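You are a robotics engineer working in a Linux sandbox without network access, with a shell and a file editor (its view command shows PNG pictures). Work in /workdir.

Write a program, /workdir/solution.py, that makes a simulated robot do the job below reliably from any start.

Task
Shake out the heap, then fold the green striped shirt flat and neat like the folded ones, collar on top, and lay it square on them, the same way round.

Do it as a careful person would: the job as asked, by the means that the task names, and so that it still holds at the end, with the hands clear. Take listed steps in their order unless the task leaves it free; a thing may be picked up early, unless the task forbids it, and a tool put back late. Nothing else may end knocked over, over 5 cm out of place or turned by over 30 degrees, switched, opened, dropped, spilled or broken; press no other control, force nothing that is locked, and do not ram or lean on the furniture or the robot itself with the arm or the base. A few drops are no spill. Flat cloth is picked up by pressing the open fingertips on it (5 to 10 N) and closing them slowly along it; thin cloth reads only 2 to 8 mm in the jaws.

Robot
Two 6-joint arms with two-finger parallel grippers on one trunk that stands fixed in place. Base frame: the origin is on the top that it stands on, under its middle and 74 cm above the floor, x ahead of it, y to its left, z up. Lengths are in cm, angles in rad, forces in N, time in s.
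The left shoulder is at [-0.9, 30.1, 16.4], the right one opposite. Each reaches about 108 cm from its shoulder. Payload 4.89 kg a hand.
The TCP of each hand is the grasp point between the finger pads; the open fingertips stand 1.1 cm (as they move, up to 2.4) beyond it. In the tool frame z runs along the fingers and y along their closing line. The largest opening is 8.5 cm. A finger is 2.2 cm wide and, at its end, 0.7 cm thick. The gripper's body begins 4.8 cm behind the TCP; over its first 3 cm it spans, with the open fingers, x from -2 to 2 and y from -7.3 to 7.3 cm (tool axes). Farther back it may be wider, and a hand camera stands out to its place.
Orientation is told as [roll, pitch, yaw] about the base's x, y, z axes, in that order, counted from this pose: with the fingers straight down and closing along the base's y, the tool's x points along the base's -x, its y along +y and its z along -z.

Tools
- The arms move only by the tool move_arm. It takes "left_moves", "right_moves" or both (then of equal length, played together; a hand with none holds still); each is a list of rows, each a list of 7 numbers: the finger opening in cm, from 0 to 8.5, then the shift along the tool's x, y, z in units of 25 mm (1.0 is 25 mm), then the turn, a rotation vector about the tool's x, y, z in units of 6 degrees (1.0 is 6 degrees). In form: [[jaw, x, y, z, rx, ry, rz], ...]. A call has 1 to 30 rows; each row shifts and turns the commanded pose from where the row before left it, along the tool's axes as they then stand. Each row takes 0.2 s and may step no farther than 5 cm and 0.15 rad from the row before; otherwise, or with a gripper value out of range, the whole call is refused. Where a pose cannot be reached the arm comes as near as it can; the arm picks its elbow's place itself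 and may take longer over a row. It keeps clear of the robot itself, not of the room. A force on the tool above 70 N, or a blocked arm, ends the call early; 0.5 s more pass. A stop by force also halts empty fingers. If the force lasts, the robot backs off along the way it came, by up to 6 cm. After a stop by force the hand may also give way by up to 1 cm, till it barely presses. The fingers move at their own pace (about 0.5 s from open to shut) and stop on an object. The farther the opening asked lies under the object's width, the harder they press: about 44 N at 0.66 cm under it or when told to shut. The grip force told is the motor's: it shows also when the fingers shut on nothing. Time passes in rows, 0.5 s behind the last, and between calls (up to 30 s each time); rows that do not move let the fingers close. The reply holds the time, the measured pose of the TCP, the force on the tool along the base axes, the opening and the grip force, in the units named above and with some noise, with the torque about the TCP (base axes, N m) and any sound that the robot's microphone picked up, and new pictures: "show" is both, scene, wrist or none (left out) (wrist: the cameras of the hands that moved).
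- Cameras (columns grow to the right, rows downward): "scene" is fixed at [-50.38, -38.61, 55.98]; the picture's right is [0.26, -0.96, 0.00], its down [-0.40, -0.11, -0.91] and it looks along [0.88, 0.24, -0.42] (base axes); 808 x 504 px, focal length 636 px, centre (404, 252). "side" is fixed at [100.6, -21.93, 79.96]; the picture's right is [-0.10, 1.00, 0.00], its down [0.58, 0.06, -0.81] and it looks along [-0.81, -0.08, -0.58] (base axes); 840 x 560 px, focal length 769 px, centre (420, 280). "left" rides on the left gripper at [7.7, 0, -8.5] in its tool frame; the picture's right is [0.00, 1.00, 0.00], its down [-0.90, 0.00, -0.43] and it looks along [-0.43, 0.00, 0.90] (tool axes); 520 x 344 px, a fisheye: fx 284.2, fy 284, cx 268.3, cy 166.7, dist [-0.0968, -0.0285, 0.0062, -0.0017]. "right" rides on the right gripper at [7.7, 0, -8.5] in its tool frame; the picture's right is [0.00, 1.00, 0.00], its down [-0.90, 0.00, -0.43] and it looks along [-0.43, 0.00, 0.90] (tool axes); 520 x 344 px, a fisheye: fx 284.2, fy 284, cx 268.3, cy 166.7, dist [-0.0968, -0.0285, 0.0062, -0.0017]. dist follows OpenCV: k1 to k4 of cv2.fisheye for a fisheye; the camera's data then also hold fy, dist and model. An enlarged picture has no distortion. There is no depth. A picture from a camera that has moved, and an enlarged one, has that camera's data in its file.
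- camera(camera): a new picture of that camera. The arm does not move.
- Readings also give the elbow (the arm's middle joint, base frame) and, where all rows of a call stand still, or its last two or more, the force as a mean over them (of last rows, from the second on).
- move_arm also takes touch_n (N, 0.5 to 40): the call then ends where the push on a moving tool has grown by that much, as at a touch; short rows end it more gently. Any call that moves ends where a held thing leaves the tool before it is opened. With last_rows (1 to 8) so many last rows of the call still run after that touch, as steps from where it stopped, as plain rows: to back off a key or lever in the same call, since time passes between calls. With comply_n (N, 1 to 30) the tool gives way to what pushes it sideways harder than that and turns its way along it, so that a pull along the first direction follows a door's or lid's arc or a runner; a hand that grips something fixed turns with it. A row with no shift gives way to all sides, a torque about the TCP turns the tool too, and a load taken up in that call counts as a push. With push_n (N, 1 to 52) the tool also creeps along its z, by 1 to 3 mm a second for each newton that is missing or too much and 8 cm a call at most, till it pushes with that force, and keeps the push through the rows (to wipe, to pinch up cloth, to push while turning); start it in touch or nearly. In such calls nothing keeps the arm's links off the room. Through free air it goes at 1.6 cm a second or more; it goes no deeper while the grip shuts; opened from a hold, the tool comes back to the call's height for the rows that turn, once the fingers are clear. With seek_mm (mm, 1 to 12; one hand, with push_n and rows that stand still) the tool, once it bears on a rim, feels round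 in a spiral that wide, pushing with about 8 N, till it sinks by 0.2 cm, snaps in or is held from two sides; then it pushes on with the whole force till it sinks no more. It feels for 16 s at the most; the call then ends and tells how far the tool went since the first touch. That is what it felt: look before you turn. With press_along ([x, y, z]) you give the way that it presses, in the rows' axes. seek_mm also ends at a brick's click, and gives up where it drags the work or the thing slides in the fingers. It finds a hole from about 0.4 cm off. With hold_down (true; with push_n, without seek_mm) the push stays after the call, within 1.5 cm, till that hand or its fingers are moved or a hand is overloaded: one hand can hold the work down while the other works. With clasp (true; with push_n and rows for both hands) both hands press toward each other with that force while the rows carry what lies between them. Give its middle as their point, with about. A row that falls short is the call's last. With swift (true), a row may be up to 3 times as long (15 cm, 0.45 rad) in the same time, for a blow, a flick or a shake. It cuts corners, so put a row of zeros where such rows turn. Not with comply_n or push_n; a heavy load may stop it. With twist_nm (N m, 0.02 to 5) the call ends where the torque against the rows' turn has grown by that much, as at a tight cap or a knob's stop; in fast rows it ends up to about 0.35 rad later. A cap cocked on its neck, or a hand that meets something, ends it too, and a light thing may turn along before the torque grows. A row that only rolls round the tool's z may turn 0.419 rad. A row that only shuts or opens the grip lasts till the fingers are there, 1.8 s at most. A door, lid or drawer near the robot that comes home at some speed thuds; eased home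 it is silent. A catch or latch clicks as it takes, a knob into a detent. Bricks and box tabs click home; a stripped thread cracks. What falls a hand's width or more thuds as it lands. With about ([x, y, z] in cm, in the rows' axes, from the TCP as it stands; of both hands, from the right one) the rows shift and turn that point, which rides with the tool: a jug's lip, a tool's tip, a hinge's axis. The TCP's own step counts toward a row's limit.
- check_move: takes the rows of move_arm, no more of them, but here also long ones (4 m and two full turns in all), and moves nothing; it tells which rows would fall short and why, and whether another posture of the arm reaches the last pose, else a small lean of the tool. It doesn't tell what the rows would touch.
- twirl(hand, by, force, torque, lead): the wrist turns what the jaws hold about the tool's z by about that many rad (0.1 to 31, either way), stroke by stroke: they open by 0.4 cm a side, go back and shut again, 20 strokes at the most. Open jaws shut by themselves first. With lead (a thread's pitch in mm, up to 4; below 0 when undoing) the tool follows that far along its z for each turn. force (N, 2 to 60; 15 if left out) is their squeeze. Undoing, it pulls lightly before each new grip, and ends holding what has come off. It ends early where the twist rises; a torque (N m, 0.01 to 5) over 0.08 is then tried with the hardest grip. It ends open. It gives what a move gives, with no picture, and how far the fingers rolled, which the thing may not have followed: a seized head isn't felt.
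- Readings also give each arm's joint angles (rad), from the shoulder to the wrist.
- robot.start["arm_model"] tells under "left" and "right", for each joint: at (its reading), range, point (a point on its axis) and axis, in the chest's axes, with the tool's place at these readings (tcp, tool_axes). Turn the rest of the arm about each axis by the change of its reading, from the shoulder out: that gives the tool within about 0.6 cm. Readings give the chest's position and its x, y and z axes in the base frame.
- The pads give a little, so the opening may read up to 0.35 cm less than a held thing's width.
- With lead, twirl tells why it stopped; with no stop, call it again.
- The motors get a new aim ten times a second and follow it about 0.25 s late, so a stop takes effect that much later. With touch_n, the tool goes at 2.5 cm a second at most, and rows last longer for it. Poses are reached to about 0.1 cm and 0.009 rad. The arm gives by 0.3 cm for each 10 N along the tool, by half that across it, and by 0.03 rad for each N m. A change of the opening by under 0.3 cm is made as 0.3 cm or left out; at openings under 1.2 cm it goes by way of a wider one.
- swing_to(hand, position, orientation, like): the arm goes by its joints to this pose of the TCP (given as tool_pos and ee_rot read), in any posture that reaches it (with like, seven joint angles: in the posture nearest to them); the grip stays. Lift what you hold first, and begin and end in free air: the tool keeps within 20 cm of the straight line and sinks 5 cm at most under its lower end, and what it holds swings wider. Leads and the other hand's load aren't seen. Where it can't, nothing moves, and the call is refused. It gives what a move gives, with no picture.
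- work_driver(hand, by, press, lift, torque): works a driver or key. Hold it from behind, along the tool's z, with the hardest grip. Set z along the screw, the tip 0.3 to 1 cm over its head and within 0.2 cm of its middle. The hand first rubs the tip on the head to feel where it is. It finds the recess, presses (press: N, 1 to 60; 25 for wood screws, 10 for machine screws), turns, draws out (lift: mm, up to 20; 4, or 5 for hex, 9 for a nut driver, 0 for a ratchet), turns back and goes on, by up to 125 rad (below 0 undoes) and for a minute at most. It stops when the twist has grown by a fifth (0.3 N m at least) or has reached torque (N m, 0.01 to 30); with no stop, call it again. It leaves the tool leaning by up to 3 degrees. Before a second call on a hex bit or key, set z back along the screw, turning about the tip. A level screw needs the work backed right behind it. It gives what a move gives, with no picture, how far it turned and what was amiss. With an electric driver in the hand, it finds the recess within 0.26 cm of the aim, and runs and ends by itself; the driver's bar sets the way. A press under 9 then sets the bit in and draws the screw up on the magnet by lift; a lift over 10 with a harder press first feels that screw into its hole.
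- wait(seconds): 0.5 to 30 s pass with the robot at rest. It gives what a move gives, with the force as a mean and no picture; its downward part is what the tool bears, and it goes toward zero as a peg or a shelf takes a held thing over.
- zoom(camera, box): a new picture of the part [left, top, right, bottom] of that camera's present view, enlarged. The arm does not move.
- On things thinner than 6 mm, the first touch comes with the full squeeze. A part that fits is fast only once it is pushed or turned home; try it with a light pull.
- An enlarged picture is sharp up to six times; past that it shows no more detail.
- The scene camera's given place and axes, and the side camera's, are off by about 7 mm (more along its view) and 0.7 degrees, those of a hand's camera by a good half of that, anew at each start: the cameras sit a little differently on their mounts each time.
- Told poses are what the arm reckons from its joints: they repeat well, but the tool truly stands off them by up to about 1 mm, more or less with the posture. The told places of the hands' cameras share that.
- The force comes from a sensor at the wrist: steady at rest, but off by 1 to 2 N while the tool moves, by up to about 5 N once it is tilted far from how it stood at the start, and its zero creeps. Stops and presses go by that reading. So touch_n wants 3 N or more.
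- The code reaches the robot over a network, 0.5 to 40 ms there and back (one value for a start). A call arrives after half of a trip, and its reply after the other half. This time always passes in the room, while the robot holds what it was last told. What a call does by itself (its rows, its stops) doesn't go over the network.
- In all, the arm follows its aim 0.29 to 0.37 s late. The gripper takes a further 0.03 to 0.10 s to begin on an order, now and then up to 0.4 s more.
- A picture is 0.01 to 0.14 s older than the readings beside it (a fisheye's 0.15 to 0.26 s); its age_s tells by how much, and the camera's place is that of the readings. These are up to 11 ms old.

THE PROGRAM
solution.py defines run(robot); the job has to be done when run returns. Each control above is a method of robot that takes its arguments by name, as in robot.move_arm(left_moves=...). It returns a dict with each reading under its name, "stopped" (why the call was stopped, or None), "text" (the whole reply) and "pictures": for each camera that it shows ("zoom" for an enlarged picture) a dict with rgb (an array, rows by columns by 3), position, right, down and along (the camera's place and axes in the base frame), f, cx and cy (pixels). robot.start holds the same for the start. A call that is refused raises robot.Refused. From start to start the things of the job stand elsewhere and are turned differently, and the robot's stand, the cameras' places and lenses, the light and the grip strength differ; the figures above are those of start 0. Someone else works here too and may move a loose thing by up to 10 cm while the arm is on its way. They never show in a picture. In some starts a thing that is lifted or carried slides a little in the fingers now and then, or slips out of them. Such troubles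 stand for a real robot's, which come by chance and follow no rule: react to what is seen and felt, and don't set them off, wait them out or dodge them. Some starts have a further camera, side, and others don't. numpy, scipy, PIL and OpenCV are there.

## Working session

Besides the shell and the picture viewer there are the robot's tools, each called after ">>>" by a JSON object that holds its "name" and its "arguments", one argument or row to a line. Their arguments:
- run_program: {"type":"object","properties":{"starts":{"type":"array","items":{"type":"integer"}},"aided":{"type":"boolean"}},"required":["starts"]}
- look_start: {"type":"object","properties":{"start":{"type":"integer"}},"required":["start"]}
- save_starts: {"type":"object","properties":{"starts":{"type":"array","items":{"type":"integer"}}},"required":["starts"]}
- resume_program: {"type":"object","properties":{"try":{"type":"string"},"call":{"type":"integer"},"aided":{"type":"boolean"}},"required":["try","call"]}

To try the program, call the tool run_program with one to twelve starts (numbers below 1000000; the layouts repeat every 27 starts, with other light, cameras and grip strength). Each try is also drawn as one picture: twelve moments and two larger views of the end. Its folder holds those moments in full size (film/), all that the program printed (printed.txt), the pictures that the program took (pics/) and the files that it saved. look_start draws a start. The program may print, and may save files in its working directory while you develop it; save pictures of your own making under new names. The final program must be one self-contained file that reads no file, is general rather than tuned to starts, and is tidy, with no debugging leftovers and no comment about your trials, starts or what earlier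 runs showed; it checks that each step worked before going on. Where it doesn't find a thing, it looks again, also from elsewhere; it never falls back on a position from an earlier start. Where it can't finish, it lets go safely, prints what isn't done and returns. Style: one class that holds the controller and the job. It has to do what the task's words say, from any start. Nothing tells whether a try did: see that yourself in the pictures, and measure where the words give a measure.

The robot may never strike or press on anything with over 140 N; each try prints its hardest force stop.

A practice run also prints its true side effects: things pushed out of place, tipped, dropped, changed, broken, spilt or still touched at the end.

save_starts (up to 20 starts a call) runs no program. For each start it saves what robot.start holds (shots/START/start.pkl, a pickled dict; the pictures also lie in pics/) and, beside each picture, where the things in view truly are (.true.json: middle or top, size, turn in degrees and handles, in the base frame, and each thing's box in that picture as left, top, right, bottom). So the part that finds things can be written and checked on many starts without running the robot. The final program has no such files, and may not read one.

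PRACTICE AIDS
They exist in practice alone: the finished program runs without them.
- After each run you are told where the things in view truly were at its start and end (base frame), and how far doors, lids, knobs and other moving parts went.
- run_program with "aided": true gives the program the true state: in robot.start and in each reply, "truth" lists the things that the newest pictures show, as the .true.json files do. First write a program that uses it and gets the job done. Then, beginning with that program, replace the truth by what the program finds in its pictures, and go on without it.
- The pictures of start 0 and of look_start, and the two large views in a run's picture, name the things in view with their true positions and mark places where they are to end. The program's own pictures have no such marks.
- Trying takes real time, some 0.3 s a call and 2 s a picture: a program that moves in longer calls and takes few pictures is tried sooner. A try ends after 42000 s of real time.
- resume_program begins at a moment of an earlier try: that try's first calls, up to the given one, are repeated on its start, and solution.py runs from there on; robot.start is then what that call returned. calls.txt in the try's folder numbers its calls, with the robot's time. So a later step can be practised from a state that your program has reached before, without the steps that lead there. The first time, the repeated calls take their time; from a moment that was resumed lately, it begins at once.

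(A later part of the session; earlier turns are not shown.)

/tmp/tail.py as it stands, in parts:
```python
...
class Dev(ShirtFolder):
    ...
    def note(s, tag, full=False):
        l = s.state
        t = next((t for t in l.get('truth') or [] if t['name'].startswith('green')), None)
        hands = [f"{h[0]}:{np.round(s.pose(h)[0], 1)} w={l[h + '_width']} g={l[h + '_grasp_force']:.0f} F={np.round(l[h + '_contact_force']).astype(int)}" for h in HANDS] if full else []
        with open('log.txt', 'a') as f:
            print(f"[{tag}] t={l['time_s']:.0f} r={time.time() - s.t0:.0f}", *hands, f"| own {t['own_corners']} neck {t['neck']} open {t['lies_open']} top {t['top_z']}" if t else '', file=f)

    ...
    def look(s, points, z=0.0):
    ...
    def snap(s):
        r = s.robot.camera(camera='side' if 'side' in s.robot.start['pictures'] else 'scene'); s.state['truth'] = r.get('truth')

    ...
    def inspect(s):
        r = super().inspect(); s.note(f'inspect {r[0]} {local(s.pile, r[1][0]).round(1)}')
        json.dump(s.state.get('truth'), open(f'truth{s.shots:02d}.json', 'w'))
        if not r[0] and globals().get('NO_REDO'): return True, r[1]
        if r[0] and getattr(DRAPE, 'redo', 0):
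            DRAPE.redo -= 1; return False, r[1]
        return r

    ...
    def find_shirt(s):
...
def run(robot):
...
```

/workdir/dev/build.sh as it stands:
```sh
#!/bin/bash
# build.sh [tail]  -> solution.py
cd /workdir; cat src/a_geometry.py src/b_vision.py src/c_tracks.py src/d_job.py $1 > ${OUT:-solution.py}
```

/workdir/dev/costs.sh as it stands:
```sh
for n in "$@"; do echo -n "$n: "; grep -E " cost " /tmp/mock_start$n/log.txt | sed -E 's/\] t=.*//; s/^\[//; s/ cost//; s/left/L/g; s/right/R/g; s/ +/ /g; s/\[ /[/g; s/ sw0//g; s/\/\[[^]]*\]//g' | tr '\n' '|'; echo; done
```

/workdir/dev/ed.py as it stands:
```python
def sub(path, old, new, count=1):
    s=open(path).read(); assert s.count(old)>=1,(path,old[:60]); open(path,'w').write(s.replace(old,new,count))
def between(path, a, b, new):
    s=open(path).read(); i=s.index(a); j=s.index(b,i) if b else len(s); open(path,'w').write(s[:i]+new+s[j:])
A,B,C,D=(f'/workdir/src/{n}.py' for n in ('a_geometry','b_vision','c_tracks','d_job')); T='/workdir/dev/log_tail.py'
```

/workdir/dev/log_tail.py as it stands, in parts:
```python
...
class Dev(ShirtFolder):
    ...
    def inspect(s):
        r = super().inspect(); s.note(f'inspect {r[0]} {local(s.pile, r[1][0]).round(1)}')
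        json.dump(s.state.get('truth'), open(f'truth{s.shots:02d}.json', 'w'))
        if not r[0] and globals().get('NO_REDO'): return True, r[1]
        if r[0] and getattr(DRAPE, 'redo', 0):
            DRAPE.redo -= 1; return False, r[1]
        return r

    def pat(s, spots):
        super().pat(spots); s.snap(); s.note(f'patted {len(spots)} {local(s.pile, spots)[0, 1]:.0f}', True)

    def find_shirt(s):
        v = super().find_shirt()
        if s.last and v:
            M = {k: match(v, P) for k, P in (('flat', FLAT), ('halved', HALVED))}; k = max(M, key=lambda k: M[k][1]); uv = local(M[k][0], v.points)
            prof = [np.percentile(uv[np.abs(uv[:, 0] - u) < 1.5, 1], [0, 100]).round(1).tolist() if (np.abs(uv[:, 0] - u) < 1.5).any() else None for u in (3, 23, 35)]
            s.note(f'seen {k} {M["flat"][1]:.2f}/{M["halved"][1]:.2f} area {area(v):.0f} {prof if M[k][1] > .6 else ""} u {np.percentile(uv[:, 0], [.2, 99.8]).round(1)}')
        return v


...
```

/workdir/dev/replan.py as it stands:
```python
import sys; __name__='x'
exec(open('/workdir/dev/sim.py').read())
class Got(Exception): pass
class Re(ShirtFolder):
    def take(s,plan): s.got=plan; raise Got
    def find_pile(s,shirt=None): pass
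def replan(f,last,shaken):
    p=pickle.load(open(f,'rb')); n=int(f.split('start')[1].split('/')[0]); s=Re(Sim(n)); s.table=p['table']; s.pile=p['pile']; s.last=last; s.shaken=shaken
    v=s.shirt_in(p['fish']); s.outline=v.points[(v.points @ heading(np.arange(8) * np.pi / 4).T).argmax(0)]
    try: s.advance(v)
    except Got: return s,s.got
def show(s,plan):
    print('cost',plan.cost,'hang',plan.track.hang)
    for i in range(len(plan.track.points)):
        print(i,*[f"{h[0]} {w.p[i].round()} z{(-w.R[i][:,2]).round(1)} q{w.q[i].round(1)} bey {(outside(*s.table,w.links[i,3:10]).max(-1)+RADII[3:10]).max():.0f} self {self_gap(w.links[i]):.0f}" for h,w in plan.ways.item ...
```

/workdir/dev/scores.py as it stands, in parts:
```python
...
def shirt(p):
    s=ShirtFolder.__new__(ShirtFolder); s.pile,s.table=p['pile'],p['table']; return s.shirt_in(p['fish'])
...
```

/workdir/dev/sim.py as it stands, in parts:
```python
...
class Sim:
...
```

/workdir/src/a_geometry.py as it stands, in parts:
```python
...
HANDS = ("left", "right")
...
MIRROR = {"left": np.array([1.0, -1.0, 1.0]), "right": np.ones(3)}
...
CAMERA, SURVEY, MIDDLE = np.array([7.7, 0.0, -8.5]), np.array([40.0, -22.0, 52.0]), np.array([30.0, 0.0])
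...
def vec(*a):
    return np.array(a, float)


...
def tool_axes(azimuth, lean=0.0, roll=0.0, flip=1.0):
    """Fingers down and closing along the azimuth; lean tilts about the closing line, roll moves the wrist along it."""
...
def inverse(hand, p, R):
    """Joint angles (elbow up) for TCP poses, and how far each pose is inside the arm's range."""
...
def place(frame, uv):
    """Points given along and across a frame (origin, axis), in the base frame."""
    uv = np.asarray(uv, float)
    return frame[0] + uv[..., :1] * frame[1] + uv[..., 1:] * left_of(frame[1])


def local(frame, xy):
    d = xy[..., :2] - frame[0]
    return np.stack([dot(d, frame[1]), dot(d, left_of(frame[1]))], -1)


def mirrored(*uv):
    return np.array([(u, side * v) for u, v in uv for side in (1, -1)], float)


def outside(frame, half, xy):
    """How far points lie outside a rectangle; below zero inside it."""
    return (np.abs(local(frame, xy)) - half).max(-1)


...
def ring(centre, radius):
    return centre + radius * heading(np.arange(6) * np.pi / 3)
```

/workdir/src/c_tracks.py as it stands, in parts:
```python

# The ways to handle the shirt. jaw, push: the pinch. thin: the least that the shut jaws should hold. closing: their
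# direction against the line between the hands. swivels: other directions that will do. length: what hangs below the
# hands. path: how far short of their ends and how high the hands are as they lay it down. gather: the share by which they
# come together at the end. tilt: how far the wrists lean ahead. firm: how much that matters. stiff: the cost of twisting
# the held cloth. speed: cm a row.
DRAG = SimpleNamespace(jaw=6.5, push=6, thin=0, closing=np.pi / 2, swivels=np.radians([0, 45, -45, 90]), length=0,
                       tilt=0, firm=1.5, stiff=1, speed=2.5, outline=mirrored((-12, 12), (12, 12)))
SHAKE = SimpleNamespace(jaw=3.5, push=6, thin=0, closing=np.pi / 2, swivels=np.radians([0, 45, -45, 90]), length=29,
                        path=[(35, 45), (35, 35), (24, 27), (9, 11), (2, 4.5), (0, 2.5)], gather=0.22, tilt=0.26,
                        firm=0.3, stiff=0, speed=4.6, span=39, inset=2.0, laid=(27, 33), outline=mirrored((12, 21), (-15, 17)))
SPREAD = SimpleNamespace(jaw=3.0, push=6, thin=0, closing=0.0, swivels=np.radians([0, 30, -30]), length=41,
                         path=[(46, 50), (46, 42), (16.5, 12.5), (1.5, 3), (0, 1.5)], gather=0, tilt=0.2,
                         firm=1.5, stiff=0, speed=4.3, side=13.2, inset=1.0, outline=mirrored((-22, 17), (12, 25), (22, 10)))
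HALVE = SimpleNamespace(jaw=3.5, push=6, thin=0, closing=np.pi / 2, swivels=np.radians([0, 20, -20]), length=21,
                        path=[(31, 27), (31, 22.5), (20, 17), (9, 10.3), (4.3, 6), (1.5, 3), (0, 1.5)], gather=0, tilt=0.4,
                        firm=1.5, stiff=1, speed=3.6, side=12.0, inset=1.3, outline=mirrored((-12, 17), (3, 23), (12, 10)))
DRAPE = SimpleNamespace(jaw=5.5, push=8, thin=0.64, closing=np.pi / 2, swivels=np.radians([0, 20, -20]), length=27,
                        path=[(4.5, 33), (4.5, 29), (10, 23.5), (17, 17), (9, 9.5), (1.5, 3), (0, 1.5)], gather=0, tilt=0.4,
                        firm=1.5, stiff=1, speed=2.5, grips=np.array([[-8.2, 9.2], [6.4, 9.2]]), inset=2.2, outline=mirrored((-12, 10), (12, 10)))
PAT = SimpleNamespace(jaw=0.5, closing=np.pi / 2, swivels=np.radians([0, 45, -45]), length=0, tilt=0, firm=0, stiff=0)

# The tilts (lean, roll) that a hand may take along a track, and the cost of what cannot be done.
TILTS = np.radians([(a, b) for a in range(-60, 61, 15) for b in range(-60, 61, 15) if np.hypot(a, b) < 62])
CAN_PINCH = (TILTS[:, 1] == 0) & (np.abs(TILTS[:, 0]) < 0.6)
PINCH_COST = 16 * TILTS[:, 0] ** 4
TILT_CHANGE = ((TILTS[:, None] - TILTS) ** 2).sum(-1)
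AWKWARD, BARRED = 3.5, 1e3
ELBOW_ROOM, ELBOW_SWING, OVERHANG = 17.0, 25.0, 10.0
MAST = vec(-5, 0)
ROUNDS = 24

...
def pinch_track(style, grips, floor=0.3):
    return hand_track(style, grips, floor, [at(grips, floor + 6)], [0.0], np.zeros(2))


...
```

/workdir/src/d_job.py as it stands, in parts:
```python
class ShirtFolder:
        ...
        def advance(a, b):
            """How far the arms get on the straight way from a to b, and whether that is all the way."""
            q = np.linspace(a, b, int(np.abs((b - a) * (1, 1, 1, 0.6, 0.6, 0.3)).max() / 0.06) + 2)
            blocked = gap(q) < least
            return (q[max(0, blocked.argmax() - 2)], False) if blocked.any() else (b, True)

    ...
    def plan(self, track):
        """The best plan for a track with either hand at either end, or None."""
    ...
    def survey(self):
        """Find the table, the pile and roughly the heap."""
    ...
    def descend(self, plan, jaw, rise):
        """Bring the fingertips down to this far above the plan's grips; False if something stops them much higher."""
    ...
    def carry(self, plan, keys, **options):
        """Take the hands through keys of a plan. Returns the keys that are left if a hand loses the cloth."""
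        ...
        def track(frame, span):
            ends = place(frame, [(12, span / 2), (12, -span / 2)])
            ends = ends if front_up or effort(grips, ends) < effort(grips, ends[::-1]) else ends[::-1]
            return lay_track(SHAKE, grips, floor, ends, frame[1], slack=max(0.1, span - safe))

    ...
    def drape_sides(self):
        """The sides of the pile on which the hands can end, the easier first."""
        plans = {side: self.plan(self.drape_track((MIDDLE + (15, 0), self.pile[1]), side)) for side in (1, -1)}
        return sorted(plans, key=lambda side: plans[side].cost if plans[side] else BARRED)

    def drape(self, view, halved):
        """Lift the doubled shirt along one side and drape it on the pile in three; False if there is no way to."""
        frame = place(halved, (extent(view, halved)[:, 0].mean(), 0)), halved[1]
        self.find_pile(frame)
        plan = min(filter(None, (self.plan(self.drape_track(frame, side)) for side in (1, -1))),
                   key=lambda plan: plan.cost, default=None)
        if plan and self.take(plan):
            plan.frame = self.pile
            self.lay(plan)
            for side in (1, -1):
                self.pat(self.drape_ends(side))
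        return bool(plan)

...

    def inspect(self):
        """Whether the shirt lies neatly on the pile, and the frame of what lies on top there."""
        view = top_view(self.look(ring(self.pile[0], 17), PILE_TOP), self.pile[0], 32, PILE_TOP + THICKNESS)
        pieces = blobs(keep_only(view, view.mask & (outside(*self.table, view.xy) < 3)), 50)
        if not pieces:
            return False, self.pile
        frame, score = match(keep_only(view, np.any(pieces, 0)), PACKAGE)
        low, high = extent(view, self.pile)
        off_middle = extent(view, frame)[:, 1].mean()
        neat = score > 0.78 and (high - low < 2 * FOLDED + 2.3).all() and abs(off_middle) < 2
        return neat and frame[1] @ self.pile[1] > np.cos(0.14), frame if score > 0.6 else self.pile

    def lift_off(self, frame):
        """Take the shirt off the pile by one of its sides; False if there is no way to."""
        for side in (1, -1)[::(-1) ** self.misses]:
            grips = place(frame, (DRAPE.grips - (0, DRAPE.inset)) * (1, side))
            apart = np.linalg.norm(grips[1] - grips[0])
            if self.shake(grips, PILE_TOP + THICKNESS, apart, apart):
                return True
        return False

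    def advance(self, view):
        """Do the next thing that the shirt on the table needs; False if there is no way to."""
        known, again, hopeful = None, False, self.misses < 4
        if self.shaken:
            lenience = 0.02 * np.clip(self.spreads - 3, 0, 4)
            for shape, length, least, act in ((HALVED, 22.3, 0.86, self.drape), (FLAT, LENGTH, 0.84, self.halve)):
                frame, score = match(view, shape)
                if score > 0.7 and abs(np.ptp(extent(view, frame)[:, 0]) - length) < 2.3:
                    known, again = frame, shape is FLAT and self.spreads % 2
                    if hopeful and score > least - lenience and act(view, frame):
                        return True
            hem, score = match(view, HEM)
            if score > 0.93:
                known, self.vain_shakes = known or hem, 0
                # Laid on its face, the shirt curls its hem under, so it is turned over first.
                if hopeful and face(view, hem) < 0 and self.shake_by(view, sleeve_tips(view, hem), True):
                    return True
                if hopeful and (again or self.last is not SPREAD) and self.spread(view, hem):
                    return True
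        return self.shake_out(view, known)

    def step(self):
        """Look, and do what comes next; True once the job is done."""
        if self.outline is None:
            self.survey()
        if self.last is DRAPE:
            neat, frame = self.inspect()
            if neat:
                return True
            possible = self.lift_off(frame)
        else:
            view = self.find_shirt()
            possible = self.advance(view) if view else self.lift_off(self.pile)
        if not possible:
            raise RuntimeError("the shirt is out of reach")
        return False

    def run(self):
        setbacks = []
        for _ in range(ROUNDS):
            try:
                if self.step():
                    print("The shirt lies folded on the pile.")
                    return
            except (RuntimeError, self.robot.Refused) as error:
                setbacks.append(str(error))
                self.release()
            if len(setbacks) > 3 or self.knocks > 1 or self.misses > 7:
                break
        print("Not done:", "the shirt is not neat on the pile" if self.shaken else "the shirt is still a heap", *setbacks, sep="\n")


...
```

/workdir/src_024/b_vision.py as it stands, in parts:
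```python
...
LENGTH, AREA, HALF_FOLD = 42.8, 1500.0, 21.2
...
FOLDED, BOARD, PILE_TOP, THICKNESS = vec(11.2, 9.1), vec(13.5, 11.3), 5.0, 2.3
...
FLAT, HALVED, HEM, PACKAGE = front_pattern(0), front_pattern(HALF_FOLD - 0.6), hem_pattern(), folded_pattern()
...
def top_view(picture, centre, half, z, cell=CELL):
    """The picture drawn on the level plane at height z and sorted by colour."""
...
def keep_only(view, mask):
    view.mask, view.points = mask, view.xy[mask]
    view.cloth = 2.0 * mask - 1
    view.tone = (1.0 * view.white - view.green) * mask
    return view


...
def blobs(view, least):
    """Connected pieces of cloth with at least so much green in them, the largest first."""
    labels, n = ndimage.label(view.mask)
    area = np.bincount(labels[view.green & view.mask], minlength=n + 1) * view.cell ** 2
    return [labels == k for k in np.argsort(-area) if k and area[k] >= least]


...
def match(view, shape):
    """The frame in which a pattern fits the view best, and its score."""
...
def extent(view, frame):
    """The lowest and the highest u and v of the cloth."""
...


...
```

View /tmp/a.jpg

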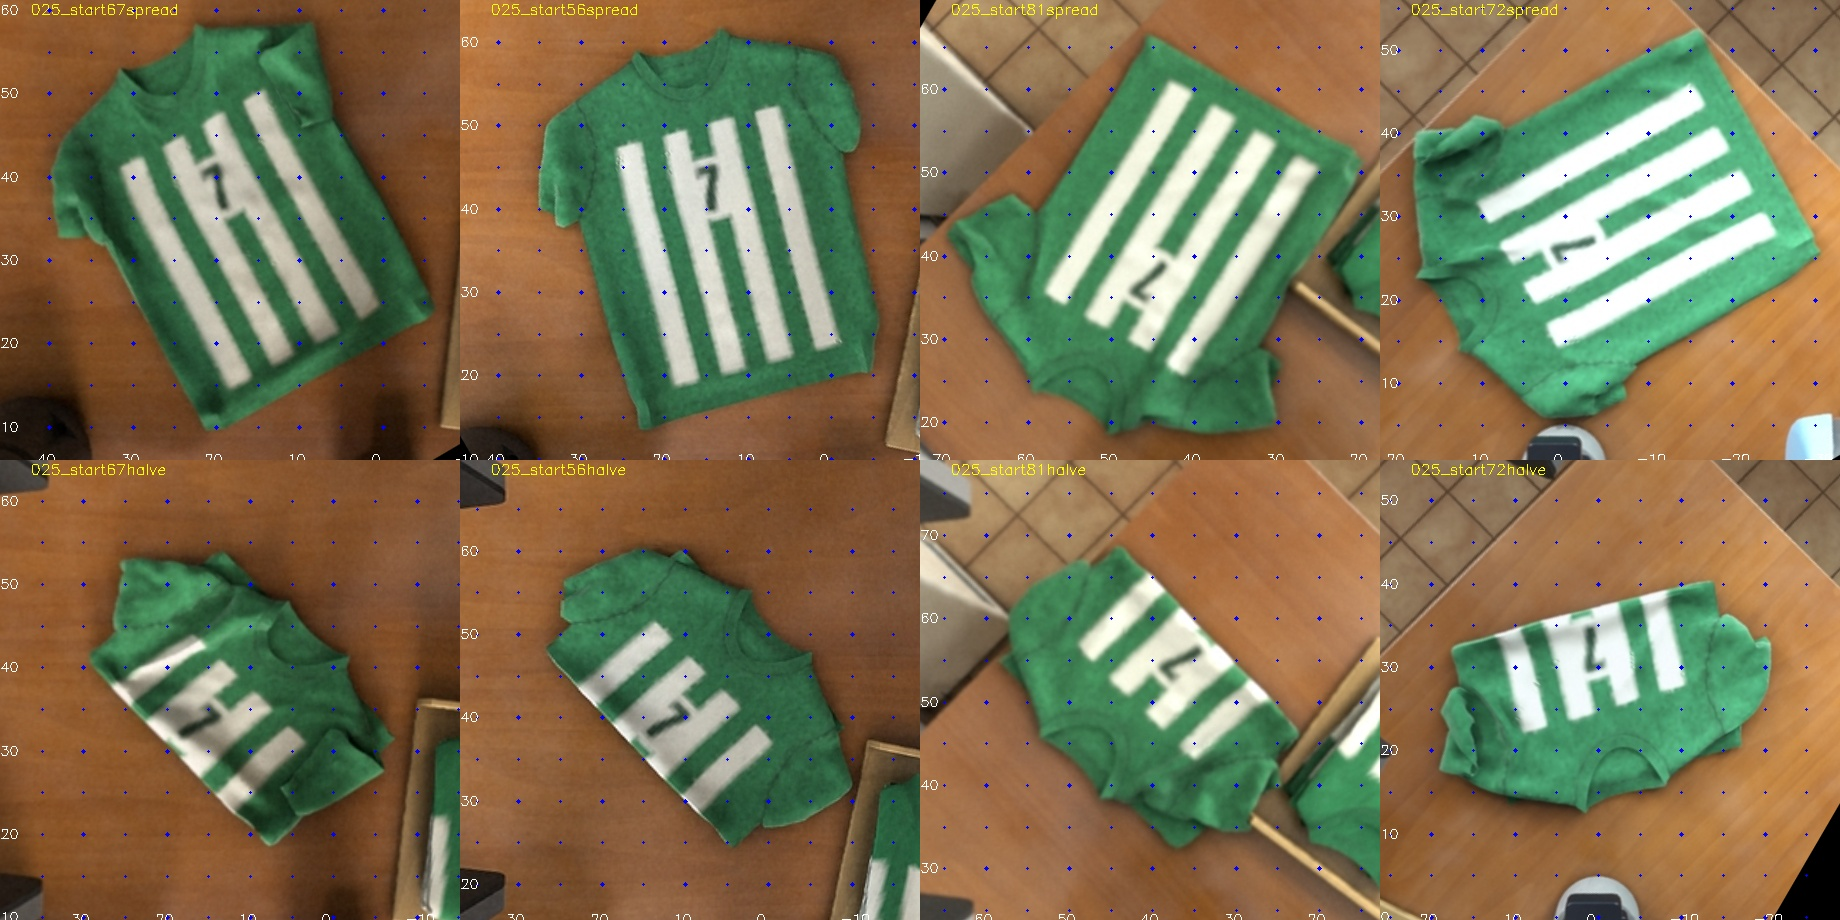

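```bash
cd /workdir; cat > /tmp/p.py <<'E'
exec(open('/workdir/dev/replan.py').read())
PAT.swivels=np.radians([0,45,-45,90])
for n in range(27):
    m=Sim(n); s=Re(m); s.table=m.table; s.pile=m.pile
    s.state.update({f'{h}_joint angles':np.insert(inverse(h, SURVEY * MIRROR[h], tool_axes(np.pi / 2, 0.44))[0],2,0).tolist() for h in HANDS})
    out=[]
    for side in (1,-1):
        two=s.plan(pinch_track(PAT,place(s.pile,[(-8.5,7*side),(6,7*side)]),5.9)); out.append(f"side {side} two {two and round(float(two.cost),1)} one")
        for uv in ((-8.5,7),(-8.5,5),(-5,6.5),(-2,7),(6,7)):
            p=s.plan(pinch_track(PAT,place(s.pile,[(uv[0],uv[1]*side)]),5.9)); out.append(f'{p.cost:.0f}' if p else '-')
    print(n,s.drape_sides()[0],*out)
E
OMP_NUM_THREADS=1 timeout 550 python /tmp/p.py
```

```text
0 1 side 1 two 0.4 one 0 0 0 0 0 side -1 two 0.4 one 0 0 0 0 0
1 -1 side 1 two 2.2 one 0 0 0 0 0 side -1 two None one - - - - -
2 1 side 1 two 0.7 one 0 0 0 0 0 side -1 two None one - - - 0 0
3 -1 side 1 two 3.9 one 0 0 0 0 0 side -1 two None one - - - - 4
4 1 side 1 two 2.4 one 0 0 0 0 0 side -1 two None one - 4 - - 4
5 -1 side 1 two 0.4 one 0 0 0 0 0 side -1 two 8.4 one 0 0 0 1 4
6 1 side 1 two 0.7 one 0 0 0 0 0 side -1 two 1.4 one 0 0 0 0 0
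7 1 side 1 two 0.4 one 0 0 0 0 0 side -1 two 0.4 one 0 0 0 0 0
8 1 side 1 two 2.5 one 0 1 0 0 0 side -1 two None one - - - - 4
9 -1 side 1 two 2.1 one 0 0 0 0 0 side -1 two None one - - - - -
10 1 side 1 two 0.4 one 0 0 0 0 0 side -1 two 2.7 one 0 0 0 0 0
11 1 side 1 two 1.1 one 0 0 0 0 0 side -1 two 5.3 one 0 0 0 0 1
12 1 side 1 two 0.5 one 0 0 0 0 0 side -1 two None one 0 0 1 0 -
13 1 side 1 two 0.7 one 0 0 0 0 0 side -1 two None one - - - 0 0
14 1 side 1 two 0.5 one 0 0 0 0 0 side -1 two 7.3 one 0 1 0 0 1
15 1 side 1 two 0.4 one 0 0 0 0 0 side -1 two 4.0 one 0 0 0 0 0
16 1 side 1 two 0.4 one 0 0 0 0 0 side -1 two 2.6 one 0 0 0 0 0
17 1 side 1 two 0.5 one 0 0 0 0 0 side -1 two None one - - 1 0 0
18 1 side 1 two None one - - 4 4 1 side -1 two 17.4 one 4 - 2 2 0
19 1 side 1 two 1.5 one 0 0 0 0 0 side -1 two 5.0 one 0 0 0 0 1
20 -1 side 1 two None one - - 4 4 0 side -1 two 17.8 one 4 - 2 2 0
21 1 side 1 two 1.5 one 0 0 0 0 0 side -1 two 5.0 one 0 0 0 0 1
22 1 side 1 two 0.5 one 0 0 0 0 0 side -1 two 9.2 one 4 1 4 4 1
23 1 side 1 two 0.9 one 0 0 0 0 0 side -1 two 3.3 one 0 0 0 0 0
24 -1 side 1 two 0.4 one 0 0 0 0 0 side -1 two 7.5 one 0 0 0 0 4
25 1 side 1 two 0.4 one 0 0 0 0 0 side -1 two 6.2 one 2 0 2 4 0
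26 1 side 1 two 0.5 one 0 0 0 0 0 side -1 two 7.4 one 0 0 0 0 0
```

```bash
cd /workdir; cp -r src src_025; cat > /tmp/e.py <<'E'
exec(open('/workdir/dev/ed.py').read())
between(D,"            for side in (1, -1):\n                self.pat(","    def inspect(self):","""            self.pat()
        return bool(plan)

    def pat(self):
        \"\"\"Press the corners of the folded shirt flat, or the nearest spots on its sides that a hand gets to.\"\"\"
        for u, v in PAT.corners:
            spots = place(self.pile, [[(share * u, v)] for share in (1, 0.6, 0.25)])
            plans = (self.plan(pinch_track(PAT, spot, PILE_TOP + 0.9)) for spot in spots)
            plan = next((plan for plan in plans if plan and plan.cost < 2 * AWKWARD), None)
            if plan:
                self.descend(plan, PAT.jaw, 0)
                self.carry(plan, [0])

""")
between(D,"    def inspect(self):","    def lift_off(","""    def inspect(self):
        \"\"\"Whether the shirt lies neatly on the pile, and its frame there (None if much of it lies beside the pile).\"\"\"
        view = top_view(self.look(ring(self.pile[0], 17), PILE_TOP), self.pile[0], 32, PILE_TOP + THICKNESS)
        pieces = blobs(keep_only(view, view.mask & (outside(*self.table, view.xy) < 3)), 50)
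        if not pieces or (outside(self.pile, BOARD, keep_only(view, np.any(pieces, 0)).points) > 2).mean() > 0.25:
            return False, None
        frame, score = match(view, PACKAGE)
        if score < 0.6:
            return False, self.pile
        u, v = local(frame, view.points).T
        flush = (np.ptp(extent(view, self.pile), axis=0) < 2 * FOLDED + 2.3).all()
        square = frame[1] @ self.pile[1] > np.cos(0.14)
        collar_in_middle = abs(np.percentile(v[u > 0], (0.2, 99.8)).mean()) < 1.8
        return score > 0.78 and flush and square and collar_in_middle, frame

""")
between(D,"    def step(self):","    def run(self):","""    def step(self):
        \"\"\"Look, and do what comes next; True once the job is done.\"\"\"
        if self.outline is None:
            self.survey()
        if self.last is DRAPE:
            neat, frame = self.inspect()
            self.last = None
            if neat or frame and self.lift_off(frame):
                return neat
        view = self.find_shirt()
        on_pile = not view or outside(self.pile, BOARD, view.points).min() < 1
        if not (view and self.advance(view) or on_pile and self.lift_off(self.pile)):
            raise RuntimeError("the shirt is out of reach")
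        return False

""")
sub(D,"lenience = 0.02 * np.clip(self.spreads - 3, 0, 4)","lenience = 0.015 * np.clip(self.spreads - 1, 0, 6)")
sub(D,"((HALVED, 22.3, 0.86, self.drape), (FLAT, LENGTH, 0.84, self.halve))","((HALVED, 22.3, 0.895, self.drape), (FLAT, LENGTH, 0.86, self.halve))")
between(C,"# The ways to handle the shirt.","# The tilts (lean","""# The ways to handle the shirt.
#   jaw, push: the opening and the force of the pinch      thin: the least that the shut jaws should hold
#   closing: the jaws' direction against the line between the hands      swivels: other directions that will do
#   length: what hangs below the hands      speed: cm a row      outline: where the shirt lies afterwards
#   path: how far short of their ends and how high the hands are as they lay it down
#   gather: the share by which the hands come together at the end      stiff: the cost of twisting the held cloth
#   tilt: how far the wrists lean ahead at the end      firm: how much that matters
def handling(**values):
    usual = dict(push=6, thin=0, closing=np.pi / 2, swivels=np.radians([0, 45, -45, 90]), length=0, gather=0, tilt=0,
                 firm=1.5, stiff=1)
    return SimpleNamespace(**{**usual, **values})


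DRAG = handling(jaw=6.5, speed=2.5, outline=mirrored((-12, 12), (12, 12)))
SHAKE = handling(jaw=3.5, length=29, speed=4.6, gather=0.22, tilt=0.26, firm=0.3, stiff=0,
                 path=[(35, 45), (35, 35), (24, 27), (9, 11), (2, 4.5), (0, 2.5)],
                 span=39, inset=2.0, laid=(27, 33), outline=mirrored((12, 21), (-15, 17)))
SPREAD = handling(jaw=3.0, closing=0.0, swivels=np.radians([0, 30, -30]), length=41, speed=4.3, tilt=0.2, stiff=0,
                  path=[(46, 50), (46, 42), (16.5, 12.5), (1.5, 3), (0, 1.5)],
                  side=13.2, inset=1.0, outline=mirrored((-22, 17), (12, 25), (22, 10)))
HALVE = handling(jaw=3.5, swivels=np.radians([0, 20, -20]), length=21, speed=3.6, tilt=0.4,
                 path=[(31, 27), (31, 22.5), (20, 17), (9, 10.3), (4.3, 6), (1.5, 3), (0, 1.5)],
                 side=12.0, inset=1.3, outline=mirrored((-12, 17), (3, 23), (12, 10)))
DRAPE = handling(jaw=5.5, push=8, thin=0.64, swivels=np.radians([0, 20, -20]), length=27, speed=2.5, tilt=0.4,
                 path=[(4.5, 33), (4.5, 29), (10, 23.5), (17, 17), (9, 9.5), (1.5, 3), (0, 1.5)],
                 grips=vec((-8.2, 9.2), (6.4, 9.2)), inset=2.2, outline=mirrored((-12, 10), (12, 10)))
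PAT = handling(jaw=0.5, firm=0, stiff=0, corners=vec((-8.5, 7), (6, 7), (6, -7), (-8.5, -7)))

""")
sub(C,"ROUNDS = 24","ROUNDS = 30")
between(T,"    def pat(s, spots):","    def find_shirt(s):","""    def descend(s, plan, jaw, rise):
        ok = super().descend(plan, jaw, rise)
        if plan.track.style is PAT: s.snap(); s.note(f'patting {local(s.pile, plan.track.points[1])[0].round()} cost {plan.cost:.1f}', True)
        return ok

""")
sub(T,"s.note(f'inspect {r[0]} {local(s.pile, r[1][0]).round(1)}')","s.note(f'inspect {r[0]} {r[1] and local(s.pile, r[1][0]).round(1)}')")
E
python /tmp/e.py; OUT=/tmp/final.py dev/build.sh; awk 'length>120{print FILENAME": "FNR": "length}' src/*.py; python -m pyflakes /tmp/final.py 2>&1 | head; wc /tmp/final.py
```

```text
src/b_vision.py: 224: 123
src/d_job.py: 50: 121
src/d_job.py: 93: 124
src/d_job.py: 105: 127
src/d_job.py: 386: 124
src/d_job.py: 405: 125
src/d_job.py: 480: 126
src/d_job.py: 514: 121
src/d_job.py: 689: 132
python3.13: No module named pyflakes
 1227  8484 65107 /tmp/final.py
```

```bash
cd /workdir; ls; ls src dev; wc -l src/*.py; cat dev/build.sh; cat dev/mockall.sh
```

```text
dev
pics
runs
shots
solution.py
src
src_022
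src_024
src_025
src_tuck
src_v8
start0
dev:
__pycache__
base.py
batch3.py
build.sh
calib.py
calib2.py
costs.sh
ctl.py
ctl_old.py
ed.py
ends.py
fin.py
flare.py
geo.py
halves.py
halves2.py
hangs.py
hems.py
hfold.py
kin.py
lay.py
layouts.json
log.py
log_tail.py
m1.jpg
m2.jpg
mock.py
mockall.sh
mont.py
motion.py
moves.py
offs.py
replan.py
scores.py
show.py
sim.py
stages.py
sweep.py
v0.py
v10.py
v11.py
v4.py
v5.py
v6.py
v7.py
v8.py
v9.py
why.py
why2.py

src:
a_geometry.py
b_vision.py
c_tracks.py
d_job.py
  183 src/a_geometry.py
  230 src/b_vision.py
  121 src/c_tracks.py
  693 src/d_job.py
 1227 total
#!/bin/bash
# build.sh [tail]  -> solution.py
cd /workdir; cat src/a_geometry.py src/b_vision.py src/c_tracks.py src/d_job.py $1 > ${OUT:-solution.py}
cd /workdir; cat dev/v0.py dev/log_tail.py > /tmp/tail0.py; TAIL=/tmp/tail0.py TB=${TB:-200} OMP_NUM_THREADS=1 python dev/sim.py "$@" | grep -v "^The shirt lies" | tail -${TL:-60}; bash dev/costs.sh "$@"; grep -H -E "RELEASE|inspect False" $(for n in "$@"; do echo /tmp/mock_start$n/log.txt; done) | cut -c1-400 | head
```

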